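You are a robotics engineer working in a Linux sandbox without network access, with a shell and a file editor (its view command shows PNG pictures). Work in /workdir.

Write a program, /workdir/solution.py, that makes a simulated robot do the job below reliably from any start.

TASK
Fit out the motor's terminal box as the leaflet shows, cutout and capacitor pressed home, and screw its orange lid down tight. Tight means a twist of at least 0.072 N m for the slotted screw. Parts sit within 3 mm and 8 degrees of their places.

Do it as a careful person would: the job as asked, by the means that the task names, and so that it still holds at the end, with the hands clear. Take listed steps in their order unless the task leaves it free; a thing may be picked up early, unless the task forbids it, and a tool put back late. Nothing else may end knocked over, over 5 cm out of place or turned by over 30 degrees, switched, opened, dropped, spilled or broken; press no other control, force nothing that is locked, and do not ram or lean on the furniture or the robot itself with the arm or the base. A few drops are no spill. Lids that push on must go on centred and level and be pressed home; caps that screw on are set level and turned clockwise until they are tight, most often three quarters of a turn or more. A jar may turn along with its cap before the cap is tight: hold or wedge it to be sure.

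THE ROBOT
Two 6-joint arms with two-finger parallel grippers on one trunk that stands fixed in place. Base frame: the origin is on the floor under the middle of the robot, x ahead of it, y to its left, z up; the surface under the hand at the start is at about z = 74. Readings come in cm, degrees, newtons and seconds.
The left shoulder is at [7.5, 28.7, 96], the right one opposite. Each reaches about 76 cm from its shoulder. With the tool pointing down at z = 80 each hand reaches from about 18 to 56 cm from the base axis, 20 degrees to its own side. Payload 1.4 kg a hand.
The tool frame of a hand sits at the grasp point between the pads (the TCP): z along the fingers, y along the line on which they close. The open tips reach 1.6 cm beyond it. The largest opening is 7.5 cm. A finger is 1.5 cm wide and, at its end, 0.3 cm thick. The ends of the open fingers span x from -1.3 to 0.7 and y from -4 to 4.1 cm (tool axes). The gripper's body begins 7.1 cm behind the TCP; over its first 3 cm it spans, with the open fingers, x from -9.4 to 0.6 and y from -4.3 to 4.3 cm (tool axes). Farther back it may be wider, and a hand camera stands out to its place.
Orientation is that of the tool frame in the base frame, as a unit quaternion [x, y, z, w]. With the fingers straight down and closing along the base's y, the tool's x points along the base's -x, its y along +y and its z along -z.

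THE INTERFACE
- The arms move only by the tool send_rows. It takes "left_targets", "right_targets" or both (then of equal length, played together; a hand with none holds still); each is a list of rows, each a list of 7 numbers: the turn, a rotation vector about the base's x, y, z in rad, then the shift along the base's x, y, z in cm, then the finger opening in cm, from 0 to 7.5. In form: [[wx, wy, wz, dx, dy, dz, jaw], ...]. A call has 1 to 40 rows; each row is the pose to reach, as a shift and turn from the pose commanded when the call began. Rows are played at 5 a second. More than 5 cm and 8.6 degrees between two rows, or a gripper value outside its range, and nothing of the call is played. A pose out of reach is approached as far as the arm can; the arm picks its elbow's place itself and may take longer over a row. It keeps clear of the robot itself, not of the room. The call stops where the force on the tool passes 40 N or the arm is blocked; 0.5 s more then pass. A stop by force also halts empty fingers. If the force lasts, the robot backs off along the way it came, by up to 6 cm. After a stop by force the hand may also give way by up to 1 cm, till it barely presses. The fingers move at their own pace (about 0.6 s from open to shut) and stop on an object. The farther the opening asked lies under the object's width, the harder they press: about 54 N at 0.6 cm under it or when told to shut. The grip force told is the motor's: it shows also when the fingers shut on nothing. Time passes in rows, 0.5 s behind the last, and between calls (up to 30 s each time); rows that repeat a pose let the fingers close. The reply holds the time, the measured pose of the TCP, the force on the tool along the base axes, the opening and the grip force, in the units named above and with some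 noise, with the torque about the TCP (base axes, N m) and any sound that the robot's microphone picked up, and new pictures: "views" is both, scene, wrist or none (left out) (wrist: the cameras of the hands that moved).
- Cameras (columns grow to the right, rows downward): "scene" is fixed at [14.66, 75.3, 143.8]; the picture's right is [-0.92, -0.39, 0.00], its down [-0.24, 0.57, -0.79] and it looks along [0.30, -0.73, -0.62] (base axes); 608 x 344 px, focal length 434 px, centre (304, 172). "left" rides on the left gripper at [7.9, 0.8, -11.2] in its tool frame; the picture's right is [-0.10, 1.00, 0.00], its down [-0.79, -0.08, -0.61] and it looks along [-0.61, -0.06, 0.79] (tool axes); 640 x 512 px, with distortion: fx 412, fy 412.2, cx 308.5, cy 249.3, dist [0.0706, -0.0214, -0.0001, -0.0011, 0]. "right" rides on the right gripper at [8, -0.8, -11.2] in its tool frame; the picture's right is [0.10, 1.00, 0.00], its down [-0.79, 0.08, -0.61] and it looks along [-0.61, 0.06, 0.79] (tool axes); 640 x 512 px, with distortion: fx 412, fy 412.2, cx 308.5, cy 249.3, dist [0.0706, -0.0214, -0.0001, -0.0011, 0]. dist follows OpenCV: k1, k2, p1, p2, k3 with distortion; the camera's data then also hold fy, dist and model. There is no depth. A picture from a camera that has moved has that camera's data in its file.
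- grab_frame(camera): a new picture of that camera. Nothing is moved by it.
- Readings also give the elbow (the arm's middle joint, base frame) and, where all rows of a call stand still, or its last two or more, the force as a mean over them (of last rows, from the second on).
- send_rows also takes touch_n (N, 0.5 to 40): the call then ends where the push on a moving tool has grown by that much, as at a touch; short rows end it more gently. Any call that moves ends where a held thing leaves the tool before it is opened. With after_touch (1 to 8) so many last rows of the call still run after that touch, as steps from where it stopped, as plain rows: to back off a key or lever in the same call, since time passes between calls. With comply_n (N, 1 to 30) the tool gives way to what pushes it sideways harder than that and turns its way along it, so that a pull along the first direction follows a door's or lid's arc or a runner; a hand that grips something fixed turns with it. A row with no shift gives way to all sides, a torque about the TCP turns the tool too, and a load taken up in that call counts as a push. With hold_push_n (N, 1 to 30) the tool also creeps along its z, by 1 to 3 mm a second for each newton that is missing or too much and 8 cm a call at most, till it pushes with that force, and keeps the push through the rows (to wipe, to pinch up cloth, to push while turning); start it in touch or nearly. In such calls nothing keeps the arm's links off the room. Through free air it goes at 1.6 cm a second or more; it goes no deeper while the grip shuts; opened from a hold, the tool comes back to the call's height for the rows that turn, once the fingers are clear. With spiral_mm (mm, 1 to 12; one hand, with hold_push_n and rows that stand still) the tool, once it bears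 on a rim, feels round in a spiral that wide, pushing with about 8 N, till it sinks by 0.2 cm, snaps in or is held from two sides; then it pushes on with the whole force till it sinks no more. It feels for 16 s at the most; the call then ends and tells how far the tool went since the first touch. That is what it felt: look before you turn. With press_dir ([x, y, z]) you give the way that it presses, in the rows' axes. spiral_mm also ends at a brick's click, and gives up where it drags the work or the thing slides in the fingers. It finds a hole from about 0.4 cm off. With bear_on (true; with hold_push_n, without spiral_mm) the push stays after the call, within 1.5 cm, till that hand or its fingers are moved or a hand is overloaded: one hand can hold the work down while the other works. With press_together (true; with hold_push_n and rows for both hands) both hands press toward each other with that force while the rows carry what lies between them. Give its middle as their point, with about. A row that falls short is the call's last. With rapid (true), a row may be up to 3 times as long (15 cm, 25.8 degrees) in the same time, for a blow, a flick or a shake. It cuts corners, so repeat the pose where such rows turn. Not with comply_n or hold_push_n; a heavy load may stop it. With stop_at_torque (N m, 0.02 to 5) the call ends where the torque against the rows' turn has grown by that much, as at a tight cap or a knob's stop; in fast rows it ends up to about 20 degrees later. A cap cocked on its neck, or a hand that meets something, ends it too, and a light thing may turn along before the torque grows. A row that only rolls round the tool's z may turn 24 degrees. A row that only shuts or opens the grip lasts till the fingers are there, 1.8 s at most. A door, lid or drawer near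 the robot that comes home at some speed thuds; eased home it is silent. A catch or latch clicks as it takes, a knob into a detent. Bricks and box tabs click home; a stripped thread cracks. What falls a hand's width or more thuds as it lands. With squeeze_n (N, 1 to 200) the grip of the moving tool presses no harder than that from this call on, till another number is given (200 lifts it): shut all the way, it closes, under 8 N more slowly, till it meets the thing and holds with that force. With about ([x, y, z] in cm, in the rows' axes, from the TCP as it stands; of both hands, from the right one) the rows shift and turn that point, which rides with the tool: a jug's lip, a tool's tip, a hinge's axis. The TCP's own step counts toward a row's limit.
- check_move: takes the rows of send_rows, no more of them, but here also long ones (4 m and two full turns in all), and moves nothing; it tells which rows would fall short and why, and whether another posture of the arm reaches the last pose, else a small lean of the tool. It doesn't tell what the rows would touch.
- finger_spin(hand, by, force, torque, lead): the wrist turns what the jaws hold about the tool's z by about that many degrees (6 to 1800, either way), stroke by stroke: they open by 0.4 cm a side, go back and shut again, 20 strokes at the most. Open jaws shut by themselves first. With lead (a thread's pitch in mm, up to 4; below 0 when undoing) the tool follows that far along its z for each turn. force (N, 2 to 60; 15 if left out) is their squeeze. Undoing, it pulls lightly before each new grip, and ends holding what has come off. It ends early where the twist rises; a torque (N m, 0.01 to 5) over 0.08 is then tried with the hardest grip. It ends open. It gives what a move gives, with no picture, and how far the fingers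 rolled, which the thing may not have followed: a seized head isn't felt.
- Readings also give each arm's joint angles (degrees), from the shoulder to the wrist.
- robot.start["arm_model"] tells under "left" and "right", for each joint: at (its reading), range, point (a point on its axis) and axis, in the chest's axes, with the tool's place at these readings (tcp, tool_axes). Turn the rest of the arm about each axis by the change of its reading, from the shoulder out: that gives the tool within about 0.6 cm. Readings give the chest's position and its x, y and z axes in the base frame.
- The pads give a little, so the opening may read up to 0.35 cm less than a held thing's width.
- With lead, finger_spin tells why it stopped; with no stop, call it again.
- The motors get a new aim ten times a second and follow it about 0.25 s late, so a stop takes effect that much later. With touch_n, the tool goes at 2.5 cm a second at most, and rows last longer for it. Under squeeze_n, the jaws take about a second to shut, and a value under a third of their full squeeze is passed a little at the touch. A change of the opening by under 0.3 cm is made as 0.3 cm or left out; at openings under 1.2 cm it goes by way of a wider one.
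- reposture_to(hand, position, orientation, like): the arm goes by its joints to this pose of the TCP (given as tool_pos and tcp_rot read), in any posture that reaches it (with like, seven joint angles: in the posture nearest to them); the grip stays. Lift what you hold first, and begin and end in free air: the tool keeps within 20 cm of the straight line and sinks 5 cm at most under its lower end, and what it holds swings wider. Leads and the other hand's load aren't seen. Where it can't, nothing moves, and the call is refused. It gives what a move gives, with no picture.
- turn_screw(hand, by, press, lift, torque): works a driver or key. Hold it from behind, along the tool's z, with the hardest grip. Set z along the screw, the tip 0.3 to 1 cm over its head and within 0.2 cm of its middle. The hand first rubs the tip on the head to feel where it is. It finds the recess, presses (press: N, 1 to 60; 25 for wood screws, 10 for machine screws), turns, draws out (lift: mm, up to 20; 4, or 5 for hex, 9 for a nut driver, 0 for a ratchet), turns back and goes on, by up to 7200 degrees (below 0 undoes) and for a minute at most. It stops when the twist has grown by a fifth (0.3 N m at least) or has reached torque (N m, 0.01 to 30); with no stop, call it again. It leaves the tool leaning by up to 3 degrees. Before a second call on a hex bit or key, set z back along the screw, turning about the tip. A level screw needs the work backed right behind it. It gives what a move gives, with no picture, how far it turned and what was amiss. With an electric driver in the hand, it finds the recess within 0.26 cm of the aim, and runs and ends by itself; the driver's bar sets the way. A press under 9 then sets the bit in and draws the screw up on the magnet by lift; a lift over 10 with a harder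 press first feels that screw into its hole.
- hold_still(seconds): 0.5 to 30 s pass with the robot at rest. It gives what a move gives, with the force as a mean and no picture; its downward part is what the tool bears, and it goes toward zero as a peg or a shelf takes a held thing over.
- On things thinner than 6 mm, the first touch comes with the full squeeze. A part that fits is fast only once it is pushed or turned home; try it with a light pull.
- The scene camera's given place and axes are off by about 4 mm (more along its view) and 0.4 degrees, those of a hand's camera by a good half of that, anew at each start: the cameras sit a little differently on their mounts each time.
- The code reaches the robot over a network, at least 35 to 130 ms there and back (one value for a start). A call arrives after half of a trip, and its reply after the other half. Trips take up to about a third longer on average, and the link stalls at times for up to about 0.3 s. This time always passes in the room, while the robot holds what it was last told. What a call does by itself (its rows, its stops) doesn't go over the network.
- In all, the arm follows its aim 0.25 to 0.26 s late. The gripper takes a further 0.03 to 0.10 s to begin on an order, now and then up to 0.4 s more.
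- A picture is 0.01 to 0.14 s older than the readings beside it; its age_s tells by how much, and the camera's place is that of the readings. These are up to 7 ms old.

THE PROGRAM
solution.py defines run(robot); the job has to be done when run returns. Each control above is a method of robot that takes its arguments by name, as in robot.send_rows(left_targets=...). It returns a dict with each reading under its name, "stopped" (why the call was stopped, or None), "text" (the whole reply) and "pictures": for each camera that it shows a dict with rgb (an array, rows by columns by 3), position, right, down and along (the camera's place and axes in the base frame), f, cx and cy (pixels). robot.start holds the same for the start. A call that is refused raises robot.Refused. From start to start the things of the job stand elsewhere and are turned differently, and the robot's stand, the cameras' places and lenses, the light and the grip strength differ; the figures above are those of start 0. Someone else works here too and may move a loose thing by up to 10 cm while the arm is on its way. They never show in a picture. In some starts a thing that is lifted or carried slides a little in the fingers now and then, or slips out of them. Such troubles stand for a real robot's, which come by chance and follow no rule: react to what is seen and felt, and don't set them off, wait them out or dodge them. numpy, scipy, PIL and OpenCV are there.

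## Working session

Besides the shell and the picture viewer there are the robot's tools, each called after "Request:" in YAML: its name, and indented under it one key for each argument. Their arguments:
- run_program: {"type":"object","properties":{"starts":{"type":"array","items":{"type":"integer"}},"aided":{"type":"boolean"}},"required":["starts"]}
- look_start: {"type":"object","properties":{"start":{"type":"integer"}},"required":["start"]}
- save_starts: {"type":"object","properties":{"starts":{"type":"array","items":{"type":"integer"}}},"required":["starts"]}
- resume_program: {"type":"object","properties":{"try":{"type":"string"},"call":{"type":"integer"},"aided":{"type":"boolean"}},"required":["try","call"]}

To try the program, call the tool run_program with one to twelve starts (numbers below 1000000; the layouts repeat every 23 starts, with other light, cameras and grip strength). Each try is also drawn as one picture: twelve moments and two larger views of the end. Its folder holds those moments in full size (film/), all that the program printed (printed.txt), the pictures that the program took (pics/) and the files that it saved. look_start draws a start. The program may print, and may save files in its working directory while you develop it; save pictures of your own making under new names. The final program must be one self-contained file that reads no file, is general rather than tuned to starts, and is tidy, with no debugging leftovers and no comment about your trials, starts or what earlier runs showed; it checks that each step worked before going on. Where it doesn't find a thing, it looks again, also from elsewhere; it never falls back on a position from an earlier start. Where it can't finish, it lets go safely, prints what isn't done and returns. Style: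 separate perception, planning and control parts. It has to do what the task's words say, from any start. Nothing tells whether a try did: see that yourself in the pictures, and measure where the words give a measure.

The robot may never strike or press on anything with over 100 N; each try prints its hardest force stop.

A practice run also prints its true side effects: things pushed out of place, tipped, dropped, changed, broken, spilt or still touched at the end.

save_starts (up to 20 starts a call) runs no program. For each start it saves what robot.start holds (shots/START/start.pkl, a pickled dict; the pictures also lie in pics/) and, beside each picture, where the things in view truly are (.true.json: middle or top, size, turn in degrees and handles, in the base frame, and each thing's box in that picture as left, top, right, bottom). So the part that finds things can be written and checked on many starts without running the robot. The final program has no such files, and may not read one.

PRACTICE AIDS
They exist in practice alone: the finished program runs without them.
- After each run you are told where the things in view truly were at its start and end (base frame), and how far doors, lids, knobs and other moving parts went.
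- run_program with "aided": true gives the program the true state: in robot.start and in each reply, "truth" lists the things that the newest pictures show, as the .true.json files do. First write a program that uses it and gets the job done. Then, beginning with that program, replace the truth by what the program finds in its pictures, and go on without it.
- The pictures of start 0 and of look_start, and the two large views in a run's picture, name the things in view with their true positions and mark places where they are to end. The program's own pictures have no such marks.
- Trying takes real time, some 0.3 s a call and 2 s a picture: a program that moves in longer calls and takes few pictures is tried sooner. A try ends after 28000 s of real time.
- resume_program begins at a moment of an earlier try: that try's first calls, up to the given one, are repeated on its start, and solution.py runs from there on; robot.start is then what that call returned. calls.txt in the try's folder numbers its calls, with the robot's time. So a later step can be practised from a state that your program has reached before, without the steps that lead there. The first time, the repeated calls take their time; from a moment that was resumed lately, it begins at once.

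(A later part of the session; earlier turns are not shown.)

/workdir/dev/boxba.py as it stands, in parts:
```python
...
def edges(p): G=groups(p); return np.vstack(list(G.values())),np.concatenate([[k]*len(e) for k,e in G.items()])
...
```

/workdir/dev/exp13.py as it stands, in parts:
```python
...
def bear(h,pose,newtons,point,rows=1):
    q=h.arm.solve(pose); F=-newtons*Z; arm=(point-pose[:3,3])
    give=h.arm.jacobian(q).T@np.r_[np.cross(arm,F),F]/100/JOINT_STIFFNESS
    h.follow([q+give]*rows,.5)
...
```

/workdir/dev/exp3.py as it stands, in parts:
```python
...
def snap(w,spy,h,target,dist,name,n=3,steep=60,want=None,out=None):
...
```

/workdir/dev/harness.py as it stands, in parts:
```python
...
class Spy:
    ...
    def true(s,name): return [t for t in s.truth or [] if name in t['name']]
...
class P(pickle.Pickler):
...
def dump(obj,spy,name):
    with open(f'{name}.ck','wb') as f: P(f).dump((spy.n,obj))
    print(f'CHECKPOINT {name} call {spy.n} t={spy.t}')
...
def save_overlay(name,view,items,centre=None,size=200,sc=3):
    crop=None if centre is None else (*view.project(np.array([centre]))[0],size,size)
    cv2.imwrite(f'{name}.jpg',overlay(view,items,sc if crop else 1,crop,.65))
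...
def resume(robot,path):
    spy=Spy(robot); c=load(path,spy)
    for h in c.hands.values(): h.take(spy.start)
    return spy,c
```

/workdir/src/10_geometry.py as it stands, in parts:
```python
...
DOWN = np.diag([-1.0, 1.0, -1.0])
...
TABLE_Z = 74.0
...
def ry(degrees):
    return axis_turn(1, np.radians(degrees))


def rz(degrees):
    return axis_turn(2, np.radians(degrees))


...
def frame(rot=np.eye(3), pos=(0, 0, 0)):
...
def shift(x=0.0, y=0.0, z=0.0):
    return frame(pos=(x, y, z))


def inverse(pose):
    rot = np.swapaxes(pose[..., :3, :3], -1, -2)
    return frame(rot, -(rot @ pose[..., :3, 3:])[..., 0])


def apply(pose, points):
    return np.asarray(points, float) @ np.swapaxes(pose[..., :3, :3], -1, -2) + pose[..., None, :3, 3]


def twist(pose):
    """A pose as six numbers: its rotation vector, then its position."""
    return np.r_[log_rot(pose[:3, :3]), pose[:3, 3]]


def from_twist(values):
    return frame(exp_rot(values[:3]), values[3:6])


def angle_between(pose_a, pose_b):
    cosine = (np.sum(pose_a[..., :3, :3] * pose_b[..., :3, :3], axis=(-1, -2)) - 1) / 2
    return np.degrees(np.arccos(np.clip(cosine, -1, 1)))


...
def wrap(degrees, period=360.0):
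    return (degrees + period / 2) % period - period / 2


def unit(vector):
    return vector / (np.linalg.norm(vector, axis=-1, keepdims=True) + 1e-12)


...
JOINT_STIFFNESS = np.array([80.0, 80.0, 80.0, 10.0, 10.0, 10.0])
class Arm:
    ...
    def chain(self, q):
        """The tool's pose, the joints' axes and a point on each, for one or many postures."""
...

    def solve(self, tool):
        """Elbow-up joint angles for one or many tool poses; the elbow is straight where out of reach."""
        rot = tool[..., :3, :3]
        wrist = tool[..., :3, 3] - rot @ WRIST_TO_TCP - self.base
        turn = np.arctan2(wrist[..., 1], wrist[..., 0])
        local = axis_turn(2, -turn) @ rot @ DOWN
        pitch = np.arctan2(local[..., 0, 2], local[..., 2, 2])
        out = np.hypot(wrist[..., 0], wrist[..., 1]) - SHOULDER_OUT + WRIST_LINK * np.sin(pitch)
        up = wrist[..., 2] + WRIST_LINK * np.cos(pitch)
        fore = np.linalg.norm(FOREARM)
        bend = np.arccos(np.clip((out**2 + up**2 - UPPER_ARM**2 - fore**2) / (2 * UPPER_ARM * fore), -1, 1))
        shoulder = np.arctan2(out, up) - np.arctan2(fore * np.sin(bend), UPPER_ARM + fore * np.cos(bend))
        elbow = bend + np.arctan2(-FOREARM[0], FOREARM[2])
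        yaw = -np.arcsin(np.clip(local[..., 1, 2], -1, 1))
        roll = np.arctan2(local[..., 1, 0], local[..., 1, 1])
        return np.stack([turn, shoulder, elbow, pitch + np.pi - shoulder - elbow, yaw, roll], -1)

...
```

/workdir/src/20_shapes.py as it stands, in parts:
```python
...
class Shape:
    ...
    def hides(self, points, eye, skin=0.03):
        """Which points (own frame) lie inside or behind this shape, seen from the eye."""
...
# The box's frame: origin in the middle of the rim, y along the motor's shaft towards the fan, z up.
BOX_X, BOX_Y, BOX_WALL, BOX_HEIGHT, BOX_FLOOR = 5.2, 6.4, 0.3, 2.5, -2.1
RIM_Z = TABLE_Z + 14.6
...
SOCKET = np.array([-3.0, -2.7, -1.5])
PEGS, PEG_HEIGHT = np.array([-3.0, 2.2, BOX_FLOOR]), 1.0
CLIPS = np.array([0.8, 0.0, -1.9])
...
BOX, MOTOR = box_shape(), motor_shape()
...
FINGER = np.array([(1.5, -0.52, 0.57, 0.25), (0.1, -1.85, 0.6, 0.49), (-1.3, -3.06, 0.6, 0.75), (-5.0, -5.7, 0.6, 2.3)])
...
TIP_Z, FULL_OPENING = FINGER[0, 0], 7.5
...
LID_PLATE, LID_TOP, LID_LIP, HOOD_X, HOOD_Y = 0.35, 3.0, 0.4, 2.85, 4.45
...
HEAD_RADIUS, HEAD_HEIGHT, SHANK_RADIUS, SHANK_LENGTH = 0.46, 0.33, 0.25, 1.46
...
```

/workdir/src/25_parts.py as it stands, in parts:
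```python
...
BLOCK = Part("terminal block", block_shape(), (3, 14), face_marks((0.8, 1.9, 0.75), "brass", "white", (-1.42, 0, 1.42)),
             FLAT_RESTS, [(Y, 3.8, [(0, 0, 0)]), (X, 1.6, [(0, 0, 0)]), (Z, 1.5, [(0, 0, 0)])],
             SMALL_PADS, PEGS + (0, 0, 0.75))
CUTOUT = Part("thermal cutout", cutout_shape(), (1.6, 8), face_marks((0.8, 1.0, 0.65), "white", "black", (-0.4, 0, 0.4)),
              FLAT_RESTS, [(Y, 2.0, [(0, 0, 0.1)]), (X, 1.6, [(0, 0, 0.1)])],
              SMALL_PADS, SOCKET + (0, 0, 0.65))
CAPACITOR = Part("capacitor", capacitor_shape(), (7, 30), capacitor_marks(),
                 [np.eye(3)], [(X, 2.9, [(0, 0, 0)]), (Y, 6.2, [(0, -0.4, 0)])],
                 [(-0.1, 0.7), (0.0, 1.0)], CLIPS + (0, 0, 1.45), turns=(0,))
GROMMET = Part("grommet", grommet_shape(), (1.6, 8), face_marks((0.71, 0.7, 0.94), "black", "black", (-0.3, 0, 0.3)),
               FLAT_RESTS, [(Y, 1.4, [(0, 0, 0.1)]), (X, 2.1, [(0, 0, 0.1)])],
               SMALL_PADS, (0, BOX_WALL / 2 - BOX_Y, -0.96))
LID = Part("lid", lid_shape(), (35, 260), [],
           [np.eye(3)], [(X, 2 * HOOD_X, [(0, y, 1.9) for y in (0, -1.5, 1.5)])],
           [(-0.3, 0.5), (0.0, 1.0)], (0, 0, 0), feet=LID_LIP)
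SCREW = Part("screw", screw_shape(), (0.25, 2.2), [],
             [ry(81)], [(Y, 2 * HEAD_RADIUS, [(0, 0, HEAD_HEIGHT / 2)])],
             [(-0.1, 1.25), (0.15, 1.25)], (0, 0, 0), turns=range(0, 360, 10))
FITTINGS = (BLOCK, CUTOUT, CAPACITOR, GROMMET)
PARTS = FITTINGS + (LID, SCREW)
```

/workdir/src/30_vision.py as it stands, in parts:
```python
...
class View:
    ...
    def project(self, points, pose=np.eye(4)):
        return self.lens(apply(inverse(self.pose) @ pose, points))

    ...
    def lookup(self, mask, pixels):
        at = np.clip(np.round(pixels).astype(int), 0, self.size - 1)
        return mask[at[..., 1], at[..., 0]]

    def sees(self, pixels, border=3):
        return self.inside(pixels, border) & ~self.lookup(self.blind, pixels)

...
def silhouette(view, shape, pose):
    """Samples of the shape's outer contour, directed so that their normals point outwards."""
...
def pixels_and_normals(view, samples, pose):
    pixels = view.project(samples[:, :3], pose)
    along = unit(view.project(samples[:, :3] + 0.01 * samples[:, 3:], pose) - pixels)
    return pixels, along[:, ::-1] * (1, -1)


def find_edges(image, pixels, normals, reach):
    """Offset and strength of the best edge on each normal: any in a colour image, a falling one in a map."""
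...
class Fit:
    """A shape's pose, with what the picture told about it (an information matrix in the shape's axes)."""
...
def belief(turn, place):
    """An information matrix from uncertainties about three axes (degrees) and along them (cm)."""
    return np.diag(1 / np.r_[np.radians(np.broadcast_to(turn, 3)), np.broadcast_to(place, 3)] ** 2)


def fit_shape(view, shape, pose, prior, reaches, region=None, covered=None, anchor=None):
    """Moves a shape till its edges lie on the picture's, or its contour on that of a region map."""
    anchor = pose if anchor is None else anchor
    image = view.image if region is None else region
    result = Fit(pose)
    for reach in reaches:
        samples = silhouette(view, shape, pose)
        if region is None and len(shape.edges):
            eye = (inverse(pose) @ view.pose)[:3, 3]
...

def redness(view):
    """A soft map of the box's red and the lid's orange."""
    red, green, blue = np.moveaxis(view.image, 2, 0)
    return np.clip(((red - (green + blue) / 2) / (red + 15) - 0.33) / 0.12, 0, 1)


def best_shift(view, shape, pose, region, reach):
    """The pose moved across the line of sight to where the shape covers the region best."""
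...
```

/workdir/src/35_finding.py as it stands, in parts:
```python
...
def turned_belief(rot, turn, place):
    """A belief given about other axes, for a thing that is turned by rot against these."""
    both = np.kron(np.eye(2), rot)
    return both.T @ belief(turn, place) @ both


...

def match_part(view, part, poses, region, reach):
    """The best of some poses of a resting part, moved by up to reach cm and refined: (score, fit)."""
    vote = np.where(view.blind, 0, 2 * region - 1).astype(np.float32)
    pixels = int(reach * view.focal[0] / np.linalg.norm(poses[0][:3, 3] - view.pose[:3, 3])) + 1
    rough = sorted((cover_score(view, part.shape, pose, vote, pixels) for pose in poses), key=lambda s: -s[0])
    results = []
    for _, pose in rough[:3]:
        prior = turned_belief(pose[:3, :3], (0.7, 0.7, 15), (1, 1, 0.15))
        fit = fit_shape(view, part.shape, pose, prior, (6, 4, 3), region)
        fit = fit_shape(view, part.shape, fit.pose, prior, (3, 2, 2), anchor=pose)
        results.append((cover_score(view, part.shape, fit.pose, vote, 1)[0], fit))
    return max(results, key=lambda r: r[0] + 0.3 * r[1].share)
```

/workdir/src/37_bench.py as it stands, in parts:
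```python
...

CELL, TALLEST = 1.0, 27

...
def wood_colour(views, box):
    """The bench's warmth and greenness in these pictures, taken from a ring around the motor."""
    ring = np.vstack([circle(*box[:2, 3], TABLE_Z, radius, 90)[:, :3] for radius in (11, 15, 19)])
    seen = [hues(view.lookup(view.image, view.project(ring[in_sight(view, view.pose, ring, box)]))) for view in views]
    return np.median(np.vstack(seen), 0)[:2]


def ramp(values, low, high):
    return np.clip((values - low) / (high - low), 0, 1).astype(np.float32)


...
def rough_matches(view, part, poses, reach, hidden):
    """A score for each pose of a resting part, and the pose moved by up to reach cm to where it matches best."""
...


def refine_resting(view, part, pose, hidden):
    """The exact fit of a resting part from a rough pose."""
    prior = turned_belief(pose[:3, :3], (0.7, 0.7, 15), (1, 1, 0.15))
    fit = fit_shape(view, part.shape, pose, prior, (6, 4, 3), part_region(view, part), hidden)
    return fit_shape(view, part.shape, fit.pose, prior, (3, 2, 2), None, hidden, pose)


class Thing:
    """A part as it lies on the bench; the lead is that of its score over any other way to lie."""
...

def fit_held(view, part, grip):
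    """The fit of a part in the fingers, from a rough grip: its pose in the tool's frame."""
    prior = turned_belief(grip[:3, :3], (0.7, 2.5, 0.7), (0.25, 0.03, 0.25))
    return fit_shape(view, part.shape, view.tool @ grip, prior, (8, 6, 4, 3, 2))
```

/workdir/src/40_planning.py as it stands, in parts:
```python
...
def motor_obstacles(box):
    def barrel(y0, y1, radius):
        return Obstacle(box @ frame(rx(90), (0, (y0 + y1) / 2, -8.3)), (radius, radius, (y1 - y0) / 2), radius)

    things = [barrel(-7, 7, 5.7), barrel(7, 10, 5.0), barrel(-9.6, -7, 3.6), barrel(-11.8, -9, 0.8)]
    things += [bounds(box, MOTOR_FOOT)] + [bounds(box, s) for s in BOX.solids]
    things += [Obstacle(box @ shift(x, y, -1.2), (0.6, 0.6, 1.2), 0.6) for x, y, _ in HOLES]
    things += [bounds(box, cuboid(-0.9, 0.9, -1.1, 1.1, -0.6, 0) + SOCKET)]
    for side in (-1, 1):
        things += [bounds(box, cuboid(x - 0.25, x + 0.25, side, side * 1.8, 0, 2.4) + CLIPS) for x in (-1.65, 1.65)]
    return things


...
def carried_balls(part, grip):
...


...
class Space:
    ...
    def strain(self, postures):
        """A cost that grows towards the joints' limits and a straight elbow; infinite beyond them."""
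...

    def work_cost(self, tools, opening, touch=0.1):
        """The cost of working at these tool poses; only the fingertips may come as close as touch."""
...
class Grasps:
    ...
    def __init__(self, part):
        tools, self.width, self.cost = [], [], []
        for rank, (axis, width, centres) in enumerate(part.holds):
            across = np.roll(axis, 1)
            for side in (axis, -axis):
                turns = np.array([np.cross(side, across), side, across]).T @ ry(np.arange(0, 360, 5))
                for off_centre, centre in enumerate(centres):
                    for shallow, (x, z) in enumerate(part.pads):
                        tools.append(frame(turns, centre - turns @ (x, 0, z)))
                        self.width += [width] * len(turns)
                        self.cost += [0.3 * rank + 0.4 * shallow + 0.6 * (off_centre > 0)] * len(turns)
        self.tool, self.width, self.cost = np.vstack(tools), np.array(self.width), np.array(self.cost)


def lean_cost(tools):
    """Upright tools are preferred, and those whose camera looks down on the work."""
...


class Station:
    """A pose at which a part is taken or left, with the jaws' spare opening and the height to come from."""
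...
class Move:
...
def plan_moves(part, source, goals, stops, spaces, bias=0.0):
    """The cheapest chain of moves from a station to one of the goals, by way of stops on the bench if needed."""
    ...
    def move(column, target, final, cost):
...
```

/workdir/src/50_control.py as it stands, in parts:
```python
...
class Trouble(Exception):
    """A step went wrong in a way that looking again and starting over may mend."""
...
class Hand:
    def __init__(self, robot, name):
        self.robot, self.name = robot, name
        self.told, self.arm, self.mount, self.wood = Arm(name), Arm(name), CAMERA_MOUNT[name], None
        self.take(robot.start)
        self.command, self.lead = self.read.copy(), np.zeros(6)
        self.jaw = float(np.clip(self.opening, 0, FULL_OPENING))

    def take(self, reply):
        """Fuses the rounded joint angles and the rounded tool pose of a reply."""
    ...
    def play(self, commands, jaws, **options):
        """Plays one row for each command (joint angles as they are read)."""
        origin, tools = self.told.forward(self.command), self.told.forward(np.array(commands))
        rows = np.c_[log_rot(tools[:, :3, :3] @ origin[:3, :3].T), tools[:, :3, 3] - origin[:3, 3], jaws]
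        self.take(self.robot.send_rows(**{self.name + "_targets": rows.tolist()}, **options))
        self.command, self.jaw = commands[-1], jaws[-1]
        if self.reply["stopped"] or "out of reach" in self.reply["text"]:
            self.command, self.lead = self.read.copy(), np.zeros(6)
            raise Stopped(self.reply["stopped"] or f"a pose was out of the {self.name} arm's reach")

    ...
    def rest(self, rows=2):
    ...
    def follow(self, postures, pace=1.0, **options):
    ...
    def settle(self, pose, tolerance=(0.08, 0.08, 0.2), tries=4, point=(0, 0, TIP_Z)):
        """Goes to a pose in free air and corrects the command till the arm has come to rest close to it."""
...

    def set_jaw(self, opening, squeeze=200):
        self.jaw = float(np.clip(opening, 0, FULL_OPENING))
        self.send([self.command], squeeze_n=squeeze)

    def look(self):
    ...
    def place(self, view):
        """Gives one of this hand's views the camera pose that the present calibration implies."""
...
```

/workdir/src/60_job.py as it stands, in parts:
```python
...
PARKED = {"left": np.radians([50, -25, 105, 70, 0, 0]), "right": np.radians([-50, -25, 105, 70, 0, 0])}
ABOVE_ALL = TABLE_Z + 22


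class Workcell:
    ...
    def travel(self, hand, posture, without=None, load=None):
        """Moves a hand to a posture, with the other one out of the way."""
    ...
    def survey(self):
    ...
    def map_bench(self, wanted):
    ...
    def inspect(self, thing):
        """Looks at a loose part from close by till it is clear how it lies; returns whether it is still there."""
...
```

```bash
cd /workdir; python - <<'E'
def sub(path,*pairs):
    s=open(path).read()
    for a,b in pairs:
        assert a in s,(path,a)
        s=s.replace(a,b)
    open(path,'w').write(s)
open('tools/sub.py','w').write('''def sub(path,*pairs):
    s=open(path).read()
    for a,b in pairs:
        assert a in s,(path,a)
        s=s.replace(a,b)
    open(path,'w').write(s)
''')
s=open('src/30_vision.py').read()
a=s.index('def fit_shape'); b=s.index('def redness')
s=s[:a]+'''def visible_edges(view, shape, pose, inner, screens):
    """The samples of a shape's edges that no other shape hides, and which of them are on its contour."""
    samples = silhouette(view, shape, pose)
    contour = len(samples)
    if inner and len(shape.edges):
        eye = (inverse(pose) @ view.pose)[:3, 3]
        samples = np.vstack([samples, shape.edges[~shape.hides(shape.edges[:, :3], eye)]])
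    visible = np.ones(len(samples), bool)
    for screen, where in screens:
        into = inverse(where)
        visible &= ~screen.hides(apply(into @ pose, samples[:, :3]), (into @ view.pose)[:3, 3], -0.1)
    return samples[visible], np.flatnonzero(visible) < contour


def fit_shape(view, shape, pose, prior, reaches, region=None, covered=None, anchor=None, screens=()):
    """Moves a shape till its edges lie on the picture's, or its contour on that of a region map. As light
    spills over a contour, this may lie a fraction of a pixel too far in or out all round."""
    anchor = pose if anchor is None else anchor
    image = view.image if region is None else region
    result = Fit(pose)
    for reach in reaches:
        samples, contour = visible_edges(view, shape, pose, region is None, screens)
        pixels, normals = pixels_and_normals(view, samples, pose)
        usable = view.sees(pixels)
        if covered is not None:
            usable &= ~view.lookup(covered, pixels)
        if usable.sum() < 8:
            return Fit(pose)
        points, contour, pixels, normals = samples[usable, :3], contour[usable], pixels[usable], normals[usable]
        offset, strength = find_edges(image, pixels, normals, reach)
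        found, scale = pixels + offset[:, None] * normals, max(0.5, reach / 4)
        for _ in range(4):
            now = view.project(points, pose)
            miss = np.sum((found - now) * normals, 1)
            nudged = [view.project(points, pose @ from_twist(step)) for step in 1e-3 * np.eye(6)]
            slope = np.stack([np.sum((n - now) * normals, 1) for n in nudged], 1) * 1e3
            weight = (strength > 5) * np.minimum(strength / 15, 1) / (1 + (miss / scale) ** 2) / (2 * scale) ** 2
            spill = weight * contour / np.sqrt(weight @ contour + 1 / 0.25**2)
            information = slope.T @ (slope * weight[:, None]) - np.outer(spill @ slope, spill @ slope)
            pull = slope.T @ (weight * miss - spill * (spill @ miss)) - prior @ twist(inverse(anchor) @ pose)
            pose = pose @ from_twist(np.linalg.solve(information + prior, pull))
        good = (strength > 5) & (np.abs(miss) < 2 * scale)
        result = Fit(pose, information, good.mean(), int(good.sum()))
    return result


'''+s[b:]
open('src/30_vision.py','w').write(s)
s=open('src/35_finding.py').read()
s=s[:s.index('\n\ndef match_part')]
open('src/35_finding.py','w').write(s)
sub('src/37_bench.py',("CELL, TALLEST = 1.0, 27","TALLEST = 27"),
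("(0.7, 0.7, 15), (1, 1, 0.15))","(0.5, 0.5, 15), (1, 1, 0.2))"),
('''def fit_held(view, part, grip):
    """The fit of a part in the fingers, from a rough grip: its pose in the tool's frame."""
    prior = turned_belief(grip[:3, :3], (0.7, 2.5, 0.7), (0.25, 0.03, 0.25))
    return fit_shape(view, part.shape, view.tool @ grip, prior, (8, 6, 4, 3, 2))''',
'''def fit_held(view, part, grip, screens=()):
    """The fit of a part in the fingers. Where it no longer matches the known grip, it has slid or turned."""
    prior = turned_belief(grip[:3, :3], 0.5, (0.15, 0.04, 0.15))
    fits = [fit_shape(view, part.shape, view.tool @ grip, prior, (4, 3, 2, 2), screens=screens)]
    if fits[0].share < 0.8:
        prior = turned_belief(grip[:3, :3], (1.5, 8, 1.5), (0.3, 0.04, 0.3))
        for slide, turn in ((0, 0), (0.4, 0), (-0.4, 0), (0, 15), (0, -15)):
            start = view.tool @ frame(ry(turn) @ grip[:3, :3], grip[:3, 3] + slide * np.array([0.83, 0, 0.55]))
            fits.append(fit_shape(view, part.shape, start, prior, (10, 7, 4, 3, 2, 2), screens=screens))
    return max(fits, key=lambda fit: fit.share + 0.1 * (fit is fits[0]))'''))
sub('src/20_shapes.py',("5.2, 6.4, 0.3, 2.5, -2.1","5.2, 6.4, 0.3, 2.5, -2.2"),("PEGS, PEG_HEIGHT = np.array([-3.0, 2.2, BOX_FLOOR]), 1.0","PEGS = np.array([-3.0, 2.2, BOX_FLOOR])"))
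sub('src/40_planning.py',("side, side * 1.8, 0, 2.4) + CLIPS","side, side * 1.8, 0, 2.1) + CLIPS"),
("            across = np.roll(axis, 1)\n","            across = unit(np.cross(axis, X if axis[1] else Y))\n"))
sub('src/25_parts.py',
("[(X, 2.9, [(0, 0, 0)]), (Y, 6.2, [(0, -0.4, 0)])],\n                 [(-0.1, 0.7), (0.0, 1.0)]","[(ry(roll) @ X, 2.9, [(0, 0, 0)]) for roll in (0, -12, 12, -24, 24)],\n                 [(-0.25, 0.85), (-0.2, 1.05)]"))
open('src/25_parts.py','a').write('''

class Seating:
    """How a part goes in, by heights above its seat: where a miss is stopped, below which it is surely in and
    where it is let go; the push that it gets while held (N), and whether it has to snap home."""

    def __init__(self, ledges, inside, release=0.0, push=0.0, snaps=False):
        self.ledges, self.inside, self.release, self.push, self.snaps = ledges, inside, release, push, snaps


SEATINGS = {
    BLOCK: Seating((1.1,), 0.5, push=6),
    CUTOUT: Seating((0.6,), 0.33, push=18, snaps=True),
    CAPACITOR: Seating((1.6,), 1.2, release=0.8, snaps=True),
    GROMMET: Seating((1.9, 1.6), 1.25, push=9),
    LID: Seating((LID_LIP,), 0.2, push=3),
    SCREW: Seating((SHANK_LENGTH,), SHANK_LENGTH - 0.3, release=0.9),
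}
''')
sub('src/50_control.py',
("        self.take(robot.start)\n","        self.snapped = False\n        self.take(robot.start)\n"),
("        self.command, self.jaw = commands[-1], jaws[-1]\n","        self.command, self.jaw = commands[-1], jaws[-1]\n        self.snapped |= \"snap\" in self.reply[\"text\"] or \"click\" in self.reply[\"text\"]\n"),
("            self.command, self.lead = self.read.copy(), np.zeros(6)\n            raise","            self.command, self.lead = self.read.copy(), np.zeros(6)\n            raise"),
("    def set_jaw(",'''    def bear(self, pose, point, newtons):
        """Pushes straight down at a point: each joint is commanded on by as much as it gives under that load."""
        posture = self.arm.solve(pose)
        self.follow([posture + self.arm.give(posture, point, newtons)] * 2, 0.5)

    def ease(self):
        """Takes back whatever the arm presses with."""
        self.lead = np.zeros(6)
        self.follow([self.posture], 0.5)

    def set_jaw('''))
sub('src/10_geometry.py',("    def solve(self, tool):",'''    def give(self, q, point, newtons):
        """How far the joints give when a point of the tool pushes down with this force."""
        _, axes, points = self.chain(q)
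        return -newtons * np.cross(axes, point - points)[..., 2] / 100 / JOINT_STIFFNESS

    def solve(self, tool):'''))
open('src/40_planning.py','a').write('''

def fingertips(tilt):
    """The pose of a leaning tool whose fingertips rest on the origin, with their pads' lowest part above it."""
    rot = DOWN @ ry(tilt)
    corners = np.array([(x, 0, z) for z, *edges, _ in FINGER[:2] for x in edges]) @ rot.T
    along = np.interp(tilt, (-45, -20, -8, 0, 8, 20, 43), (0.57, 0.4, 0.2, 0, -0.3, -0.5, -0.8))
    pad = rot @ (along, 0, np.interp(tilt, (20, 43), (TIP_Z, 1.2)))
    return frame(rot, (-pad[0], 0, -corners[:, 2].min()))


def plan_press(spaces, point, newtons):
    """The arm and the tool's pose for pressing on a point with the shut fingers; None if there is none."""
    tools = np.array([frame(rz(yaw), point) @ fingertips(tilt) for yaw in range(0, 360, 10) for tilt in range(-40, 31, 5)])
    options = []
    for space in spaces:
        postures = space.arm.solve(tools)
        give = space.arm.give(postures, point, newtons)
        cost = lean_cost(tools) + space.strain(postures + give) + 3 * np.linalg.norm(give, axis=1)
        for height in (0.3, 3.0):
            cost += space.work_cost(shift(z=height) @ tools, 0.0)
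        options.append((cost.min(), space.name, tools[cost.argmin()]))
    cost, name, tool = min(options, key=first)
    return (name, tool) if np.isfinite(cost) else None


class Doubt:
    """Guesses at how far a held part truly is from where the pictures put it, which is least sure along the line
    of sight. Each touch-down that is stopped makes some of them less likely."""

    def __init__(self, sight, rng, count=2500):
        self.errors = rng.normal(0, 0.04, (count, 3)) + 0.11 * rng.standard_t(3, (count, 1)) * sight
        self.weights = np.full(count, 1 / count)

    def stopped_at(self, offset, ledges):
        truly = offset + self.errors
        aside = np.linalg.norm(truly[:, :2], axis=1)
        on_ledge = sum(np.exp(-0.5 * ((truly[:, 2] - ledge) / 0.06) ** 2) for ledge in ledges)
        jammed = (truly[:, 2] < max(ledges)) & (aside < 0.2)
        self.weights *= (0.15 + ramp(aside, 0.03, 0.12)) * on_ledge + 0.08 * jammed + 0.004
        self.weights /= self.weights.sum()

    def aim(self, rng):
        """The seeming offset at which the part most likely is right over its seat."""
        tried = self.errors[rng.choice(len(self.errors), 150, p=self.weights)]
        near = np.exp(-np.sum((tried[:, None, :2] - self.errors[:, :2]) ** 2, 2) / (2 * 0.06**2)) * self.weights
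        best = near[near.sum(1).argmax()]
        return -best @ self.errors / best.sum()
''')
open('src/70_fitting.py','w').write('''

class Load:
    """A part in a hand: its grip is its pose in the tool's frame."""

    def __init__(self, hand, part, grip, width):
        self.hand, self.part, self.grip, self.width = hand, part, grip, width

    def check(self, view, screens=()):
        """Makes sure that the part is still held; returns whether it has moved in the fingers."""
        fit = fit_held(view, self.part, self.grip, screens)
        if abs(self.hand.opening - self.width) > 0.45 or fit.share < 0.45:
            raise Trouble(f"the {self.part.name} is not in the fingers as it should be")
        before = view.tool @ self.grip
        ends = np.array([self.part.low, self.part.high])
        moved = np.abs(view.project(ends, fit.pose) - view.project(ends, before)).max() > 2.0
        if moved:
            self.grip = inverse(view.tool) @ fit.pose
        return moved


class Site:
    """The box or the lid as one arm's camera last saw it, with the parts that are on it."""

    def __init__(self, hand, shape, pose, placed):
        self.hand, self.shape, self.pose, self.placed = hand, shape, pose, placed

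    def screens(self, but=None):
        return [(part.shape, self.pose @ seat) for part, seat in self.placed if part.shape not in (self.shape, but)]

    def sight(self, held=()):
        """Takes a picture and fits the site's pose to it; held lists shapes and their grips."""
        view = self.hand.look()
        screens = self.screens() + [(shape, view.tool @ grip) for shape, grip in held]
        fits = []
        for reaches in ((6, 4, 3, 2, 2), (20, 14, 9, 6, 4, 3, 2, 2)):
            fits.append(fit_shape(view, self.shape, self.pose, belief(0.7, 0.5), reaches, screens=screens))
            if fits[-1].share > 0.8:
                break
        else:
            rough = best_shift(view, self.shape, self.pose, redness(view), 45)
            fits.append(fit_shape(view, self.shape, rough, belief(1.5, 1), (12, 8, 5, 3, 2, 2), screens=screens))
        self.fit = max(fits, key=lambda fit: fit.share)
        if self.fit.share < 0.55 or self.fit.count < 40:
            raise Trouble("the box does not look as expected")
        self.pose = self.fit.pose
        return view


class Approach:
    """A held part on its way to a seat. Offsets are those of its lowest point, in the site's axes."""

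    def __init__(self, load, site, seat, rng):
        self.load, self.hand, self.site, self.seat, self.rng = load, load.hand, site, seat, rng
        self.seating, self.doubt = SEATINGS[load.part], None

    def tool(self, offset):
        return self.site.pose @ shift(*offset) @ self.seat @ inverse(self.load.grip)

    def offset(self):
        foot = [self.load.part.low * Z]
        return (apply(inverse(self.site.pose) @ self.hand.pose @ self.load.grip, foot) - apply(self.seat, foot))[0]

    def sight(self):
        view = self.site.sight([(self.load.part.shape, self.load.grip)])
        if self.load.check(view, self.site.screens() + [(self.site.shape, self.site.pose)]) or self.doubt is None:
            sight = unit((view.tool @ self.load.grip - view.pose)[:3, 3]) @ self.site.pose[:3, :3]
            self.doubt = Doubt(sight, self.rng)

    def hover(self, offset, tolerance=0.05):
        """Brings the part to an offset in free air, as the camera sees it."""
        for _ in range(4):
            self.hand.settle(self.tool(offset), (0.04, 0.04, 0.15), 3, self.load.grip[:3, 3])
            self.sight()
            if np.linalg.norm((self.offset() - offset)[:2]) < tolerance:
                break

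    def find_way_in(self, tries=14):
        """Touches down lightly till the part sinks past the height at which a miss is stopped."""
        entry = max(self.seating.ledges)
        for _ in range(tries):
            aim = self.doubt.aim(self.rng)
            self.hover(aim + (entry + 0.3) * Z)
            self.hand.reach(self.tool(aim + (self.seating.inside - 0.45) * Z), 0.15)
            self.hand.rest(1)
            self.sight()
            if (self.offset() - aim)[2] < self.seating.inside:
                return aim
            self.doubt.stopped_at(self.offset(), self.seating.ledges)
        raise Trouble(f"the {self.load.part.name} does not go in")

    def lower(self, aim):
        """Lowers the part that has found its way in, and pushes on it."""
        self.hand.reach(self.tool(aim + (self.seating.release - 0.1) * Z), 0.15)
        for newtons in np.arange(3, self.seating.push + 1, 3):
            if not self.hand.snapped:
                self.hand.bear(shift(z=-0.1) @ self.tool(aim), (self.site.pose @ self.seat)[:3, 3], newtons)
        self.hand.ease()


class Fitter(Workcell):
    """Takes the parts from the bench and puts them into their places."""

    def pick(self, thing, move):
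        hand, part = self.hands[move.hand], thing.part
        hand.jaw = min(move.width + PICK_SPARE, FULL_OPENING)
        self.travel(hand, hand.arm.solve(shift(z=PICK_RISE) @ thing.pose @ move.tool))
        pose = find_again(hand.look(), thing)
        if pose is None:
            raise Trouble(f"the {part.name} is no longer where it was")
        hand.settle(shift(z=0.8) @ pose @ move.tool, (0.1, 0.1, 0.3), 3)
        hand.reach(pose @ move.tool, 0.3)
        hand.set_jaw(0)
        grip = inverse(move.tool)
        grip[[0, 2], 3] = (inverse(hand.pose) @ pose)[[0, 2], 3]
        self.load = Load(hand, part, grip, move.width)
        self.loose.remove(thing)
        hand.reach(shift(z=PICK_RISE) @ hand.pose)
        hand.rest()
        view = hand.look()
        self.load.grip = inverse(view.tool) @ fit_held(view, part, grip).pose
        self.load.check(view)

    def let_go(self, rise, spare=0.5):
        hand, width = self.load.hand, self.load.width
        hand.set_jaw(width + spare)
        self.load = None
        hand.reach(shift(z=rise) @ hand.pose, 0.3)
        hand.rest()

    def site(self, hand):
        return Site(hand, BOX, self.box, self.placed)

    def insert(self, station):
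        load, seating = self.load, SEATINGS[self.load.part]
        seat = shift(z=-seating.release) @ inverse(self.box) @ station.pose
        approach = Approach(load, self.site(load.hand), seat, self.rng)
        above = approach.tool((0, 0, seating.release + station.rise))
        self.travel(load.hand, load.hand.arm.solve(above), load=carried_balls(load.part, load.grip))
        approach.sight()
        load.hand.snapped = False
        approach.lower(approach.find_way_in())
        self.let_go(station.rise)
        self.placed.append((load.part, seat))
        return approach.site, seat

    def press_home(self, part, seat):
        """Presses on a part's top with the shut fingers till it is heard to snap."""
        top = seat[:3, 3] + part.high * Z
        plan = plan_press([self.space(hand) for hand in self.usable], apply(self.box, [top])[0], HARDEST_PRESS)
        if plan is None:
            raise Trouble(f"the {part.name} cannot be pressed")
        hand, tool = self.hands[plan[0]], inverse(self.box) @ plan[1]
        hand.jaw, hand.snapped, site = 0.0, False, self.site(hand)
        self.travel(hand, hand.arm.solve(shift(z=3) @ self.box @ tool))
        site.sight()
        hand.settle(shift(z=0.9) @ site.pose @ tool, (0.08, 0.08, 0.2), 3)
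        hand.reach(shift(z=-0.25) @ site.pose @ tool, 0.15)
        for newtons in np.arange(4, HARDEST_PRESS + 1, 4):
            if not hand.snapped:
                hand.bear(shift(z=-0.25) @ site.pose @ tool, apply(site.pose, [top])[0], newtons)
        hand.follow([hand.arm.solve(site.pose @ tool)], 0.5)
        hand.reach(shift(z=3) @ site.pose @ tool, 0.3)
        return hand.snapped

    def stations(self, part):
        release = SEATINGS[part].release
        return [Station(self.box @ shift(z=release) @ seat, 0.5, 1.0 - release - seat[2, 3] - part.low[2]) for seat in part.seats]
''')
sub('src/60_job.py',("ABOVE_ALL = TABLE_Z + 22\n","ABOVE_ALL = TABLE_Z + 22\nPICK_SPARE, PICK_RISE, HARDEST_PRESS = 1.2, 2.5, 32\n"))
sub('src/37_bench.py',("def fit_held(",'''def find_again(view, thing):
    """The exact pose of a thing in a close picture that should show it; None if it is not there."""
    _, poses = rough_matches(view, thing.part, [thing.pose], 1.5, view.blind)
    fits = [refine_resting(view, thing.part, pose, view.blind) for pose in (poses[0], thing.pose)]
    fit = max(fits, key=lambda f: f.share)
    pose = Thing(thing.part, thing.rest, fit.pose).pose
    pose[2, 3] = fit.pose[2, 3]
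    return pose if fit.share > 0.6 and angle_between(pose, thing.pose) < 15 else None


def fit_held('''))
E
cat > dev/trace.py <<'E'
from harness import *
import traceback
def tw(P): t=twist(P); return np.r_[np.degrees(t[:3]),t[3:]]
def lean(P): return int(np.degrees(np.arccos(-P[2,2]))*(1 if P[2,0]>0 else -1))
KEY={BLOCK:'block',CUTOUT:'cutout',CAPACITOR:'capac',GROMMET:'grommet',LID:'lid',SCREW:'slotted'}
S=type('S',(),{})(); S.pics=True; S.verbose=True
def truth(part):
    m=[t for t in S.c.truth if 'motor' in t['name']][0]; B=frame(rz(m['yaw']+90),[*m['centre'][:2],88.6])@shift(0,.9,0)
    return [(*apply(inverse(B),[t['centre']])[0].round(1).tolist(),t['tilt'],wrap(t['yaw']-m['yaw'])) for t in S.spy.true(KEY[part]) if t['centre'][2]>80]
def after(owner,name,fn):
    f=getattr(owner,name)
    def g(*a,**k):
        r=f(*a,**k); fn(r,*a,**k); return r
    setattr(owner,name,g)
def keep(r,h): S.view=r
after(Hand,'look',keep)
def on_sight(r,A):
    v=S.view; f=fit_held(v,A.load.part,A.load.grip,A.site.screens()+[(A.site.shape,A.site.pose)])
    if S.verbose: print(f'  {S.spy.n} off',A.offset(),f'site {A.site.fit.share:.2f} part {f.share:.2f}',(inverse(v.tool)@f.pose)[[0,2],3],*truth(A.load.part)[-1:])
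    if S.pics: save_overlay(f'{S.spy.n}_{KEY[A.load.part]}',v,[(A.site.shape,A.site.pose),(A.load.part.shape,v.tool@A.load.grip)],(v.tool@A.load.grip)[:3,3],200,2)
after(Approach,'sight',on_sight)
after(Doubt,'aim',lambda r,*a:S.verbose and print(' aim',r))
after(Hand,'bear',lambda r,h,p,pt,n:S.verbose and print(f'  bear {n}',(h.pose-p)[:3,3],h.force))
def on_again(r,v,t):
    print(' again',None if r is None else tw(inverse(t.pose)@r)[2:])
    if S.pics: save_overlay(f'{S.spy.n}_pre',v,[(t.part.shape,t.pose if r is None else r)],t.pose[:3,3],200,2)
after(lib,'find_again',on_again)
def on_pick(r,c,t,mv):
    print(f'picked {t.part.name} {mv.hand} w{mv.width} lean {lean(t.pose@mv.tool)}/{lean(mv.target.pose@mv.tool)} cost {mv.cost:.1f}',inverse(mv.tool)[:3,3],c.load.grip[:3,3],c.load.hand.opening)
    if S.pics: save_overlay(f'{S.spy.n}_held',S.view,[(t.part.shape,S.view.tool@c.load.grip)],(S.view.tool@c.load.grip)[:3,3],200,2)
after(Fitter,'pick',on_pick)
def revive(robot,path):
    spy,c=resume(robot,path); c.__class__=Fitter; S.spy,S.c=spy,c; c.load=getattr(c,'load',None)
    for h in c.hands.values(): h.snapped=False
    return spy,c
def start(robot,n):
    spy,c=revive(robot,f'/workdir/runs/{"027" if n==8 else "028"}_start{n}/survey.ck')
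    for h in c.hands.values():
        own=[v for v in c.views if v.hand==h.name]; h.wood=wood_colour(own,c.box)
        for v in own: h.place(v)
    c.map_bench(list(PARTS)+[SCREW]*3); return spy,c
E
cat > dev/exp16.py <<'E'
from trace import *
def fit(c,part):
    thing=[t for t in c.loose if t.part is part][0]; print('inspect',c.inspect(thing),thing.rest)
    mv=plan_moves(part,Station(thing.pose,PICK_SPARE,PICK_RISE,.15),c.stations(part),lambda:[],[c.space(h,thing) for h in c.usable])[0]
    c.pick(thing,mv); dump(c,S.spy,'held_'+KEY[part]); site,seat=c.insert(mv.target)
    if SEATINGS[part].snaps and not site.hand.snapped: print('press',c.press_home(part,seat))
    c.out[0].look(); print('DONE',truth(part)); dump(c,S.spy,'done_'+KEY[part])
def run(robot):
    try:
        spy,c=start(robot,6)
        for part in FITTINGS: fit(c,part)
    except Exception: traceback.print_exc()
E
mv dev/trace.py dev/tracer.py; sed -i 's/from trace import/from tracer import/' dev/exp16.py; sed -i 's/exp15/exp16/' solution.py; cd dev && python -c "import exp16"
```

```text
(no output)
```

Request:
resume_program:
  try: "028_start6"
  call: 67
  aided: true

```text
start 6: the program ran to its end; ended at 453 s after 328 calls; force stops 0; side effects: none; picture: runs/038_start6/film.png
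truly, at the start (base frame, cm): terminal block middle [38.4, -10.6, 74.7], turned -107.0 degrees; cable grommet middle [33.3, 11.4, 74.9], turned -93.0 degrees; hooded box lid middle [54.1, -24.9, 75.7], turned -178.0 degrees; thermal cutout middle [55.4, 27.9, 74.9], turned -138.0 degrees; run capacitor middle [44.4, 15.1, 75.5], turned -148.0 degrees; slotted screw middle [36.4, -24.4, 74.4], turned -72.0 degrees; slotted screw middle [39.7, 1.9, 74.3], turned 167.0 degrees; slotted screw middle [49.9, -37.8, 74.4], turned 154.0 degrees; open pump motor middle [50.5, -5.9, 81.3], turned -90.0 degrees; flat screwdriver middle [60.0, 18.2, 85.3], turned -86.0 degrees; blue wound pole middle [40.1, -50.0, 76.8], turned 0.0 degrees; blue wound pole middle [47.1, -50.0, 76.8], turned 0.0 degrees; cross screwdriver middle [57.7, -50.5, 84.8], turned -107.0 degrees; yellow wound pole middle [40.1, -57.0, 76.8], turned 0.0 degrees
truly, at the end (base frame, cm): terminal block middle [47.5, -2.8, 87.1], turned -90.0 degrees; cable grommet middle [33.3, 11.4, 74.9], turned -93.0 degrees; hooded box lid middle [54.1, -24.9, 75.7], turned -178.0 degrees; thermal cutout middle [47.5, -7.7, 87.5], turned -90.0 degrees; run capacitor middle [44.4, 15.1, 75.5], turned -148.0 degrees; flat screwdriver middle [60.0, 18.2, 85.3], turned -86.0 degrees; open pump motor middle [50.5, -5.9, 81.3], turned -90.0 degrees; leaflet middle [82.0, 5.5, 87.3], turned -102.0 degrees
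.0)
  321 off [0.01 0.05 0.62] site 0.64 part 1.00 [0.28 1.27] (-2.9, -2.7, -0.5, 1, -1.0)
  325 off [0.02 0.15 1.16] site 0.66 part 0.93 [0.4  1.12] (-2.9, -2.6, 0.0, 1, 0.0)
  329 off [-0.06  0.13  0.57] site 0.64 part 1.00 [0.27 1.28] (-3.0, -2.7, -0.5, 1, -1.0)
  332 off [ 0.04 -0.02  0.57] site 0.64 part 1.00 [0.27 1.28] (-2.9, -2.8, -0.6, 1, -1.0)
 aim [-0.08  0.02  0.01]
  334 off [-0.03  0.06  0.98] site 0.62 part 1.00 [0.24 1.32] (-3.0, -2.7, -0.2, 1, -1.0)
  336 off [-0.06  0.03  0.98] site 0.64 part 1.00 [0.23 1.33] (-3.0, -2.8, -0.2, 1, -1.0)
  339 off [ 0.   -0.09  0.6 ] site 0.69 part 1.00 [0.27 1.28] (-3.0, -2.9, -0.5, 1, -1.0)
 aim [-0.09  0.02  0.01]
  342 off [-0.15 -0.    0.97] site 0.65 part 1.00 [0.23 1.33] (-3.1, -2.8, -0.2, 1, 0.0)
  344 off [-0.11  0.01  1.05] site 0.63 part 1.00 [0.24 1.32] (-3.1, -2.8, -0.1, 1, 0.0)
  347 off [-0.04 -0.14  0.59] site 0.64 part 1.00 [0.27 1.27] (-3.0, -2.9, -0.5, 1, -1.0)
 aim [-0.08  0.02  0.01]
  351 off [-0.08 -0.04  0.94] site 0.63 part 1.00 [0.23 1.33] (-3.0, -2.9, -0.3, 1, -1.0)
  355 off [-0.06  0.01  0.57] site 0.62 part 1.00 [0.27 1.28] (-3.0, -2.8, -0.6, 1, -1.0)
  358 off [0.07 0.08 0.26] site 0.66 part 1.00 [0.23 1.24] (-3.0, -2.7, -1.0, 1, -1.0)
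  bear 3 [-0.01  0.03  0.25] [ 0.8 -0.2  3.6]
  bear 6 [-0.06  0.03  0.13] [ 1.6 -1.2  7.3]
  bear 9 [-0.1   0.01  0.04] [ 0.3 -1.4  8.8]
  bear 12 [-0.17  0.   -0.1 ] [-1.2  1.5 10.4]
  bear 15 [-0.26  0.02 -0.19] [ 0.1 -1.7 14. ]
  bear 18 [-0.32  0.04 -0.33] [-1.4 -0.9 17.9]
  bear 4 [-0.    0.06  0.49] [1.2 1.1 5.2]
  bear 8 [0.   0.03 0.38] [-1.7 -0.6  7.7]
  bear 12 [-0.01 -0.    0.33] [ 0.8  0.3 14.6]
  bear 16 [-0.05  0.04  0.28] [-0.5 -1.3 15.8]
  bear 20 [-0.1   0.07  0.14] [-1.7 -0.9 19.9]
  [383 t=420.1] heard: snap
  bear 24 [-0.21 -0.05 -0.07] [-0.9 -0.3 23.4]
press True
DONE [(-3.0, -2.7, -1.1, 0, 0.0)]
CHECKPOINT done_cutout call 386 t=423.2
inspect True 0
 again None
Traceback (most recent call last):
  File "/workdir/dev/exp16.py", line 11, in run
    for part in FITTINGS: fit(c,part)
                          ~~~^^^^^^^^
  File "/workdir/dev/exp16.py", line 5, in fit
    c.pick(thing,mv); dump(c,S.spy,'held_'+KEY[part]); site,seat=c.insert(mv.target)
    ~~~~~~^^^^^^^^^^
  File "/workdir/dev/tracer.py", line 13, in g
    r=f(*a,**k); fn(r,*a,**k); return r
  File "/workdir/src/70_fitting.py", line 110, in pick
    raise Trouble(f"the {part.name} is no longer where it was")
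lib.Trouble: the capacitor is no longer where it was
```

```bash
cd /workdir/runs/038_start6; cut -c1-110 printed.txt | head -64; grep -c aim printed.txt; ls *pre.jpg
```

```text
inspect True 0
 again [-0.46  0.05 -0.25  0.12]
picked terminal block right w1.6 lean -20/-20 cost 10.6 [ 0.1 -0.   1.3] [ 0.24 -0.01  1.35] 1.51
CHECKPOINT held_block call 82 t=172.0
  85 off [ 0.07 -0.01  3.3 ] site 0.98 part 0.93 [0.26 1.31] (-2.9, 2.3, 1.8, 0, 0.0)
 aim [ 0. -0.  0.]
  88 off [-0.05  0.09  1.24] site 0.96 part 0.93 [0.26 1.3 ] (-3.0, 2.4, -0.3, 0, 0.0)
  92 off [-0.06  0.15  1.51] site 0.97 part 0.95 [0.26 1.3 ] (-3.0, 2.4, 0.0, 1, 0.0)
  96 off [ 0.05 -0.01  1.45] site 0.97 part 0.93 [0.26 1.3 ] (-2.9, 2.3, -0.1, 0, 0.0)
  99 off [ 0.03 -0.06  1.06] site 0.93 part 0.93 [0.26 1.29] (-2.9, 2.2, -0.4, 1, 0.0)
 aim [-0.01  0.05 -0.03]
  103 off [ 0.15 -0.13  1.36] site 0.96 part 0.95 [0.26 1.29] (-2.8, 2.2, -0.2, 0, 0.0)
  106 off [ 0.05 -0.01  1.31] site 0.96 part 0.94 [0.26 1.3 ] (-2.9, 2.3, -0.2, 0, 0.0)
  108 off [-0.    0.06  1.32] site 0.95 part 0.93 [0.26 1.3 ] (-3.0, 2.4, -0.2, 0, 0.0)
  111 off [0.09 0.12 1.15] site 0.97 part 0.95 [0.26 1.3 ] (-2.9, 2.4, -0.3, 0, 0.0)
 aim [-0.01  0.02 -0.  ]
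  115 off [-0.12  0.16  1.3 ] site 0.96 part 0.93 [0.26 1.3 ] (-3.1, 2.5, -0.2, 0, 0.0)
  117 off [-0.08  0.09  1.34] site 0.98 part 0.95 [0.26 1.29] (-3.0, 2.4, -0.2, 0, 0.0)
  121 off [-0.02 -0.14  1.34] site 0.95 part 0.95 [0.26 1.29] (-3.0, 2.2, -0.2, 0, 0.0)
  125 off [-0.05 -0.02  1.33] site 0.96 part 0.95 [0.26 1.29] (-3.0, 2.3, -0.2, 0, 0.0)
  128 off [ 0.08 -0.04  1.11] site 0.95 part 0.96 [0.26 1.29] (-2.9, 2.3, -0.4, 0, 0.0)
 aim [-0.02  0.03  0.  ]
  132 off [ 0.03 -0.11  1.02] site 0.94 part 0.93 [0.26 1.3 ] (-3.0, 2.2, -0.5, 0, 0.0)
  136 off [ 0.04 -0.03  1.49] site 0.97 part 0.95 [0.26 1.29] (-2.9, 2.3, 0.0, 0, 0.0)
  138 off [ 0.01 -0.01  1.47] site 0.96 part 0.97 [0.26 1.29] (-2.9, 2.3, 0.0, 0, 0.0)
  141 off [-0.   -0.04  0.67] site 0.94 part 0.92 [0.25 1.31] (-2.9, 2.2, -0.8, 0, 0.0)
 aim [-0.02  0.02  0.  ]
  145 off [-0.05  0.11  1.42] site 0.97 part 0.95 [0.26 1.29] (-3.0, 2.4, -0.1, 0, 0.0)
  149 off [0.01 0.18 1.53] site 0.97 part 0.94 [0.27 1.29] (-3.0, 2.5, 0.0, 0, 0.0)
  152 off [-0.05  0.07  1.2 ] site 0.96 part 0.95 [0.26 1.29] (-3.1, 2.4, -0.3, 0, 0.0)
  156 off [-0.1   0.07  1.47] site 0.95 part 0.96 [0.26 1.29] (-3.0, 2.3, -0.1, 0, 0.0)
  159 off [-0.03  0.1   1.15] site 0.96 part 0.95 [0.25 1.31] (-3.0, 2.4, -0.3, 0, 0.0)
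 aim [-0.02 -0.01  0.02]
  163 off [-0.09 -0.06  1.38] site 0.97 part 0.95 [0.26 1.3 ] (-3.0, 2.2, -0.1, 0, 0.0)
  167 off [0.09 0.   1.36] site 0.95 part 0.95 [0.26 1.3 ] (-2.9, 2.3, -0.1, 0, 0.0)
  170 off [ 0.02 -0.02  1.57] site 0.97 part 0.94 [0.26 1.3 ] (-2.9, 2.3, 0.1, 0, 0.0)
  173 off [ 0.02 -0.05  1.07] site 0.94 part 0.92 [0.25 1.32] (-2.9, 2.2, -0.4, 0, 0.0)
 aim [-0.03  0.01  0.01]
  177 off [ 0.01 -0.03  1.39] site 0.96 part 0.93 [0.25 1.31] (-2.9, 2.3, -0.1, 0, 0.0)
  179 off [ 0.01 -0.02  1.39] site 0.96 part 0.93 [0.25 1.31] (-2.9, 2.3, -0.1, 0, 0.0)
  182 off [ 0.   -0.05  0.02] site 0.93 part 0.94 [0.31 1.28] (-3.0, 2.2, -1.4, 0, 0.0)
  bear 3 [ 0.02 -0.1   0.09] [4.4 1.9 5.9]
  bear 6 [-0.02 -0.09 -0.  ] [ 0.2 -0.4  6.2]
DONE [(-3.0, 2.2, -1.5, 0, 0.0)]
CHECKPOINT done_block call 190 t=248.2
inspect True 0
 again [-0.05 -0.28 -0.02 -0.29]
picked thermal cutout left w2.0 lean -35/-35 cost 10.1 [ 0.16 -0.    1.38] [ 0.26 -0.01  1.36] 1.91
CHECKPOINT held_cutout call 205 t=273.0
  208 off [-0.06  0.09  3.08] site 0.80 part 0.87 [0.35 1.32] (-2.9, -2.7, 2.0, 1, 0.0)
 aim [-0. -0. -0.]
  212 off [0.12 0.08 0.75] site 0.64 part 1.00 [0.28 1.28] (-2.9, -2.8, -0.4, 6, -1.0)
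  216 off [-0.25 -0.13  0.87] site 0.64 part 1.00 [0.26 1.3 ] (-3.2, -2.9, -0.3, 1, -1.0)
  219 off [ 0.04 -0.05  0.98] site 0.62 part 1.00 [0.22 1.36] (-2.9, -2.9, -0.2, 1, -1.0)
  223 off [-0.1   0.15  0.63] site 0.63 part 1.00 [0.28 1.28] (-3.0, -2.7, -0.5, 1, -1.0)
  226 off [ 0.1  -0.01  0.56] site 0.71 part 1.00 [0.28 1.28] (-2.9, -2.8, -0.6, 1, -1.0)
 aim [-0.03  0.   -0.01]
  230 off [-0.07 -0.04  0.94] site 0.64 part 1.00 [0.25 1.32] (-3.0, -2.8, -0.2, 1, 0.0)
  234 off [-0.01  0.12  0.59] site 0.65 part 1.00 [0.28 1.27] (-2.9, -2.7, -0.6, 1, 0.0)
  238 off [0.09 0.07 1.03] site 0.71 part 1.00 [0.24 1.34] (-2.9, -2.7, -0.1, 1, 0.0)
  242 off [ 0.03 -0.09  1.3 ] site 0.65 part 0.92 [0.39 1.13] (-3.0, -2.9, 0.2, 1, -1.0)
  245 off [ 0.03 -0.15  0.64] site 0.64 part 1.00 [0.28 1.28] (-2.9, -2.9, -0.5, 2, -1.0)
 aim [-0.04  0.    0.01]
  248 off [-0.05 -0.01  0.99] site 0.64 part 1.00 [0.23 1.34] (-3.0, -2.9, -0.2, 1, 0.0)
18
197_pre.jpg
395_pre.jpg
75_pre.jpg
```

```bash
cd /workdir/runs/038_start6; python ../../tools/sheet.py ../../tmp/a.png 3 1 226_cutout.jpg 395_pre.jpg 182_block.jpg
```

```text
(no output)
```

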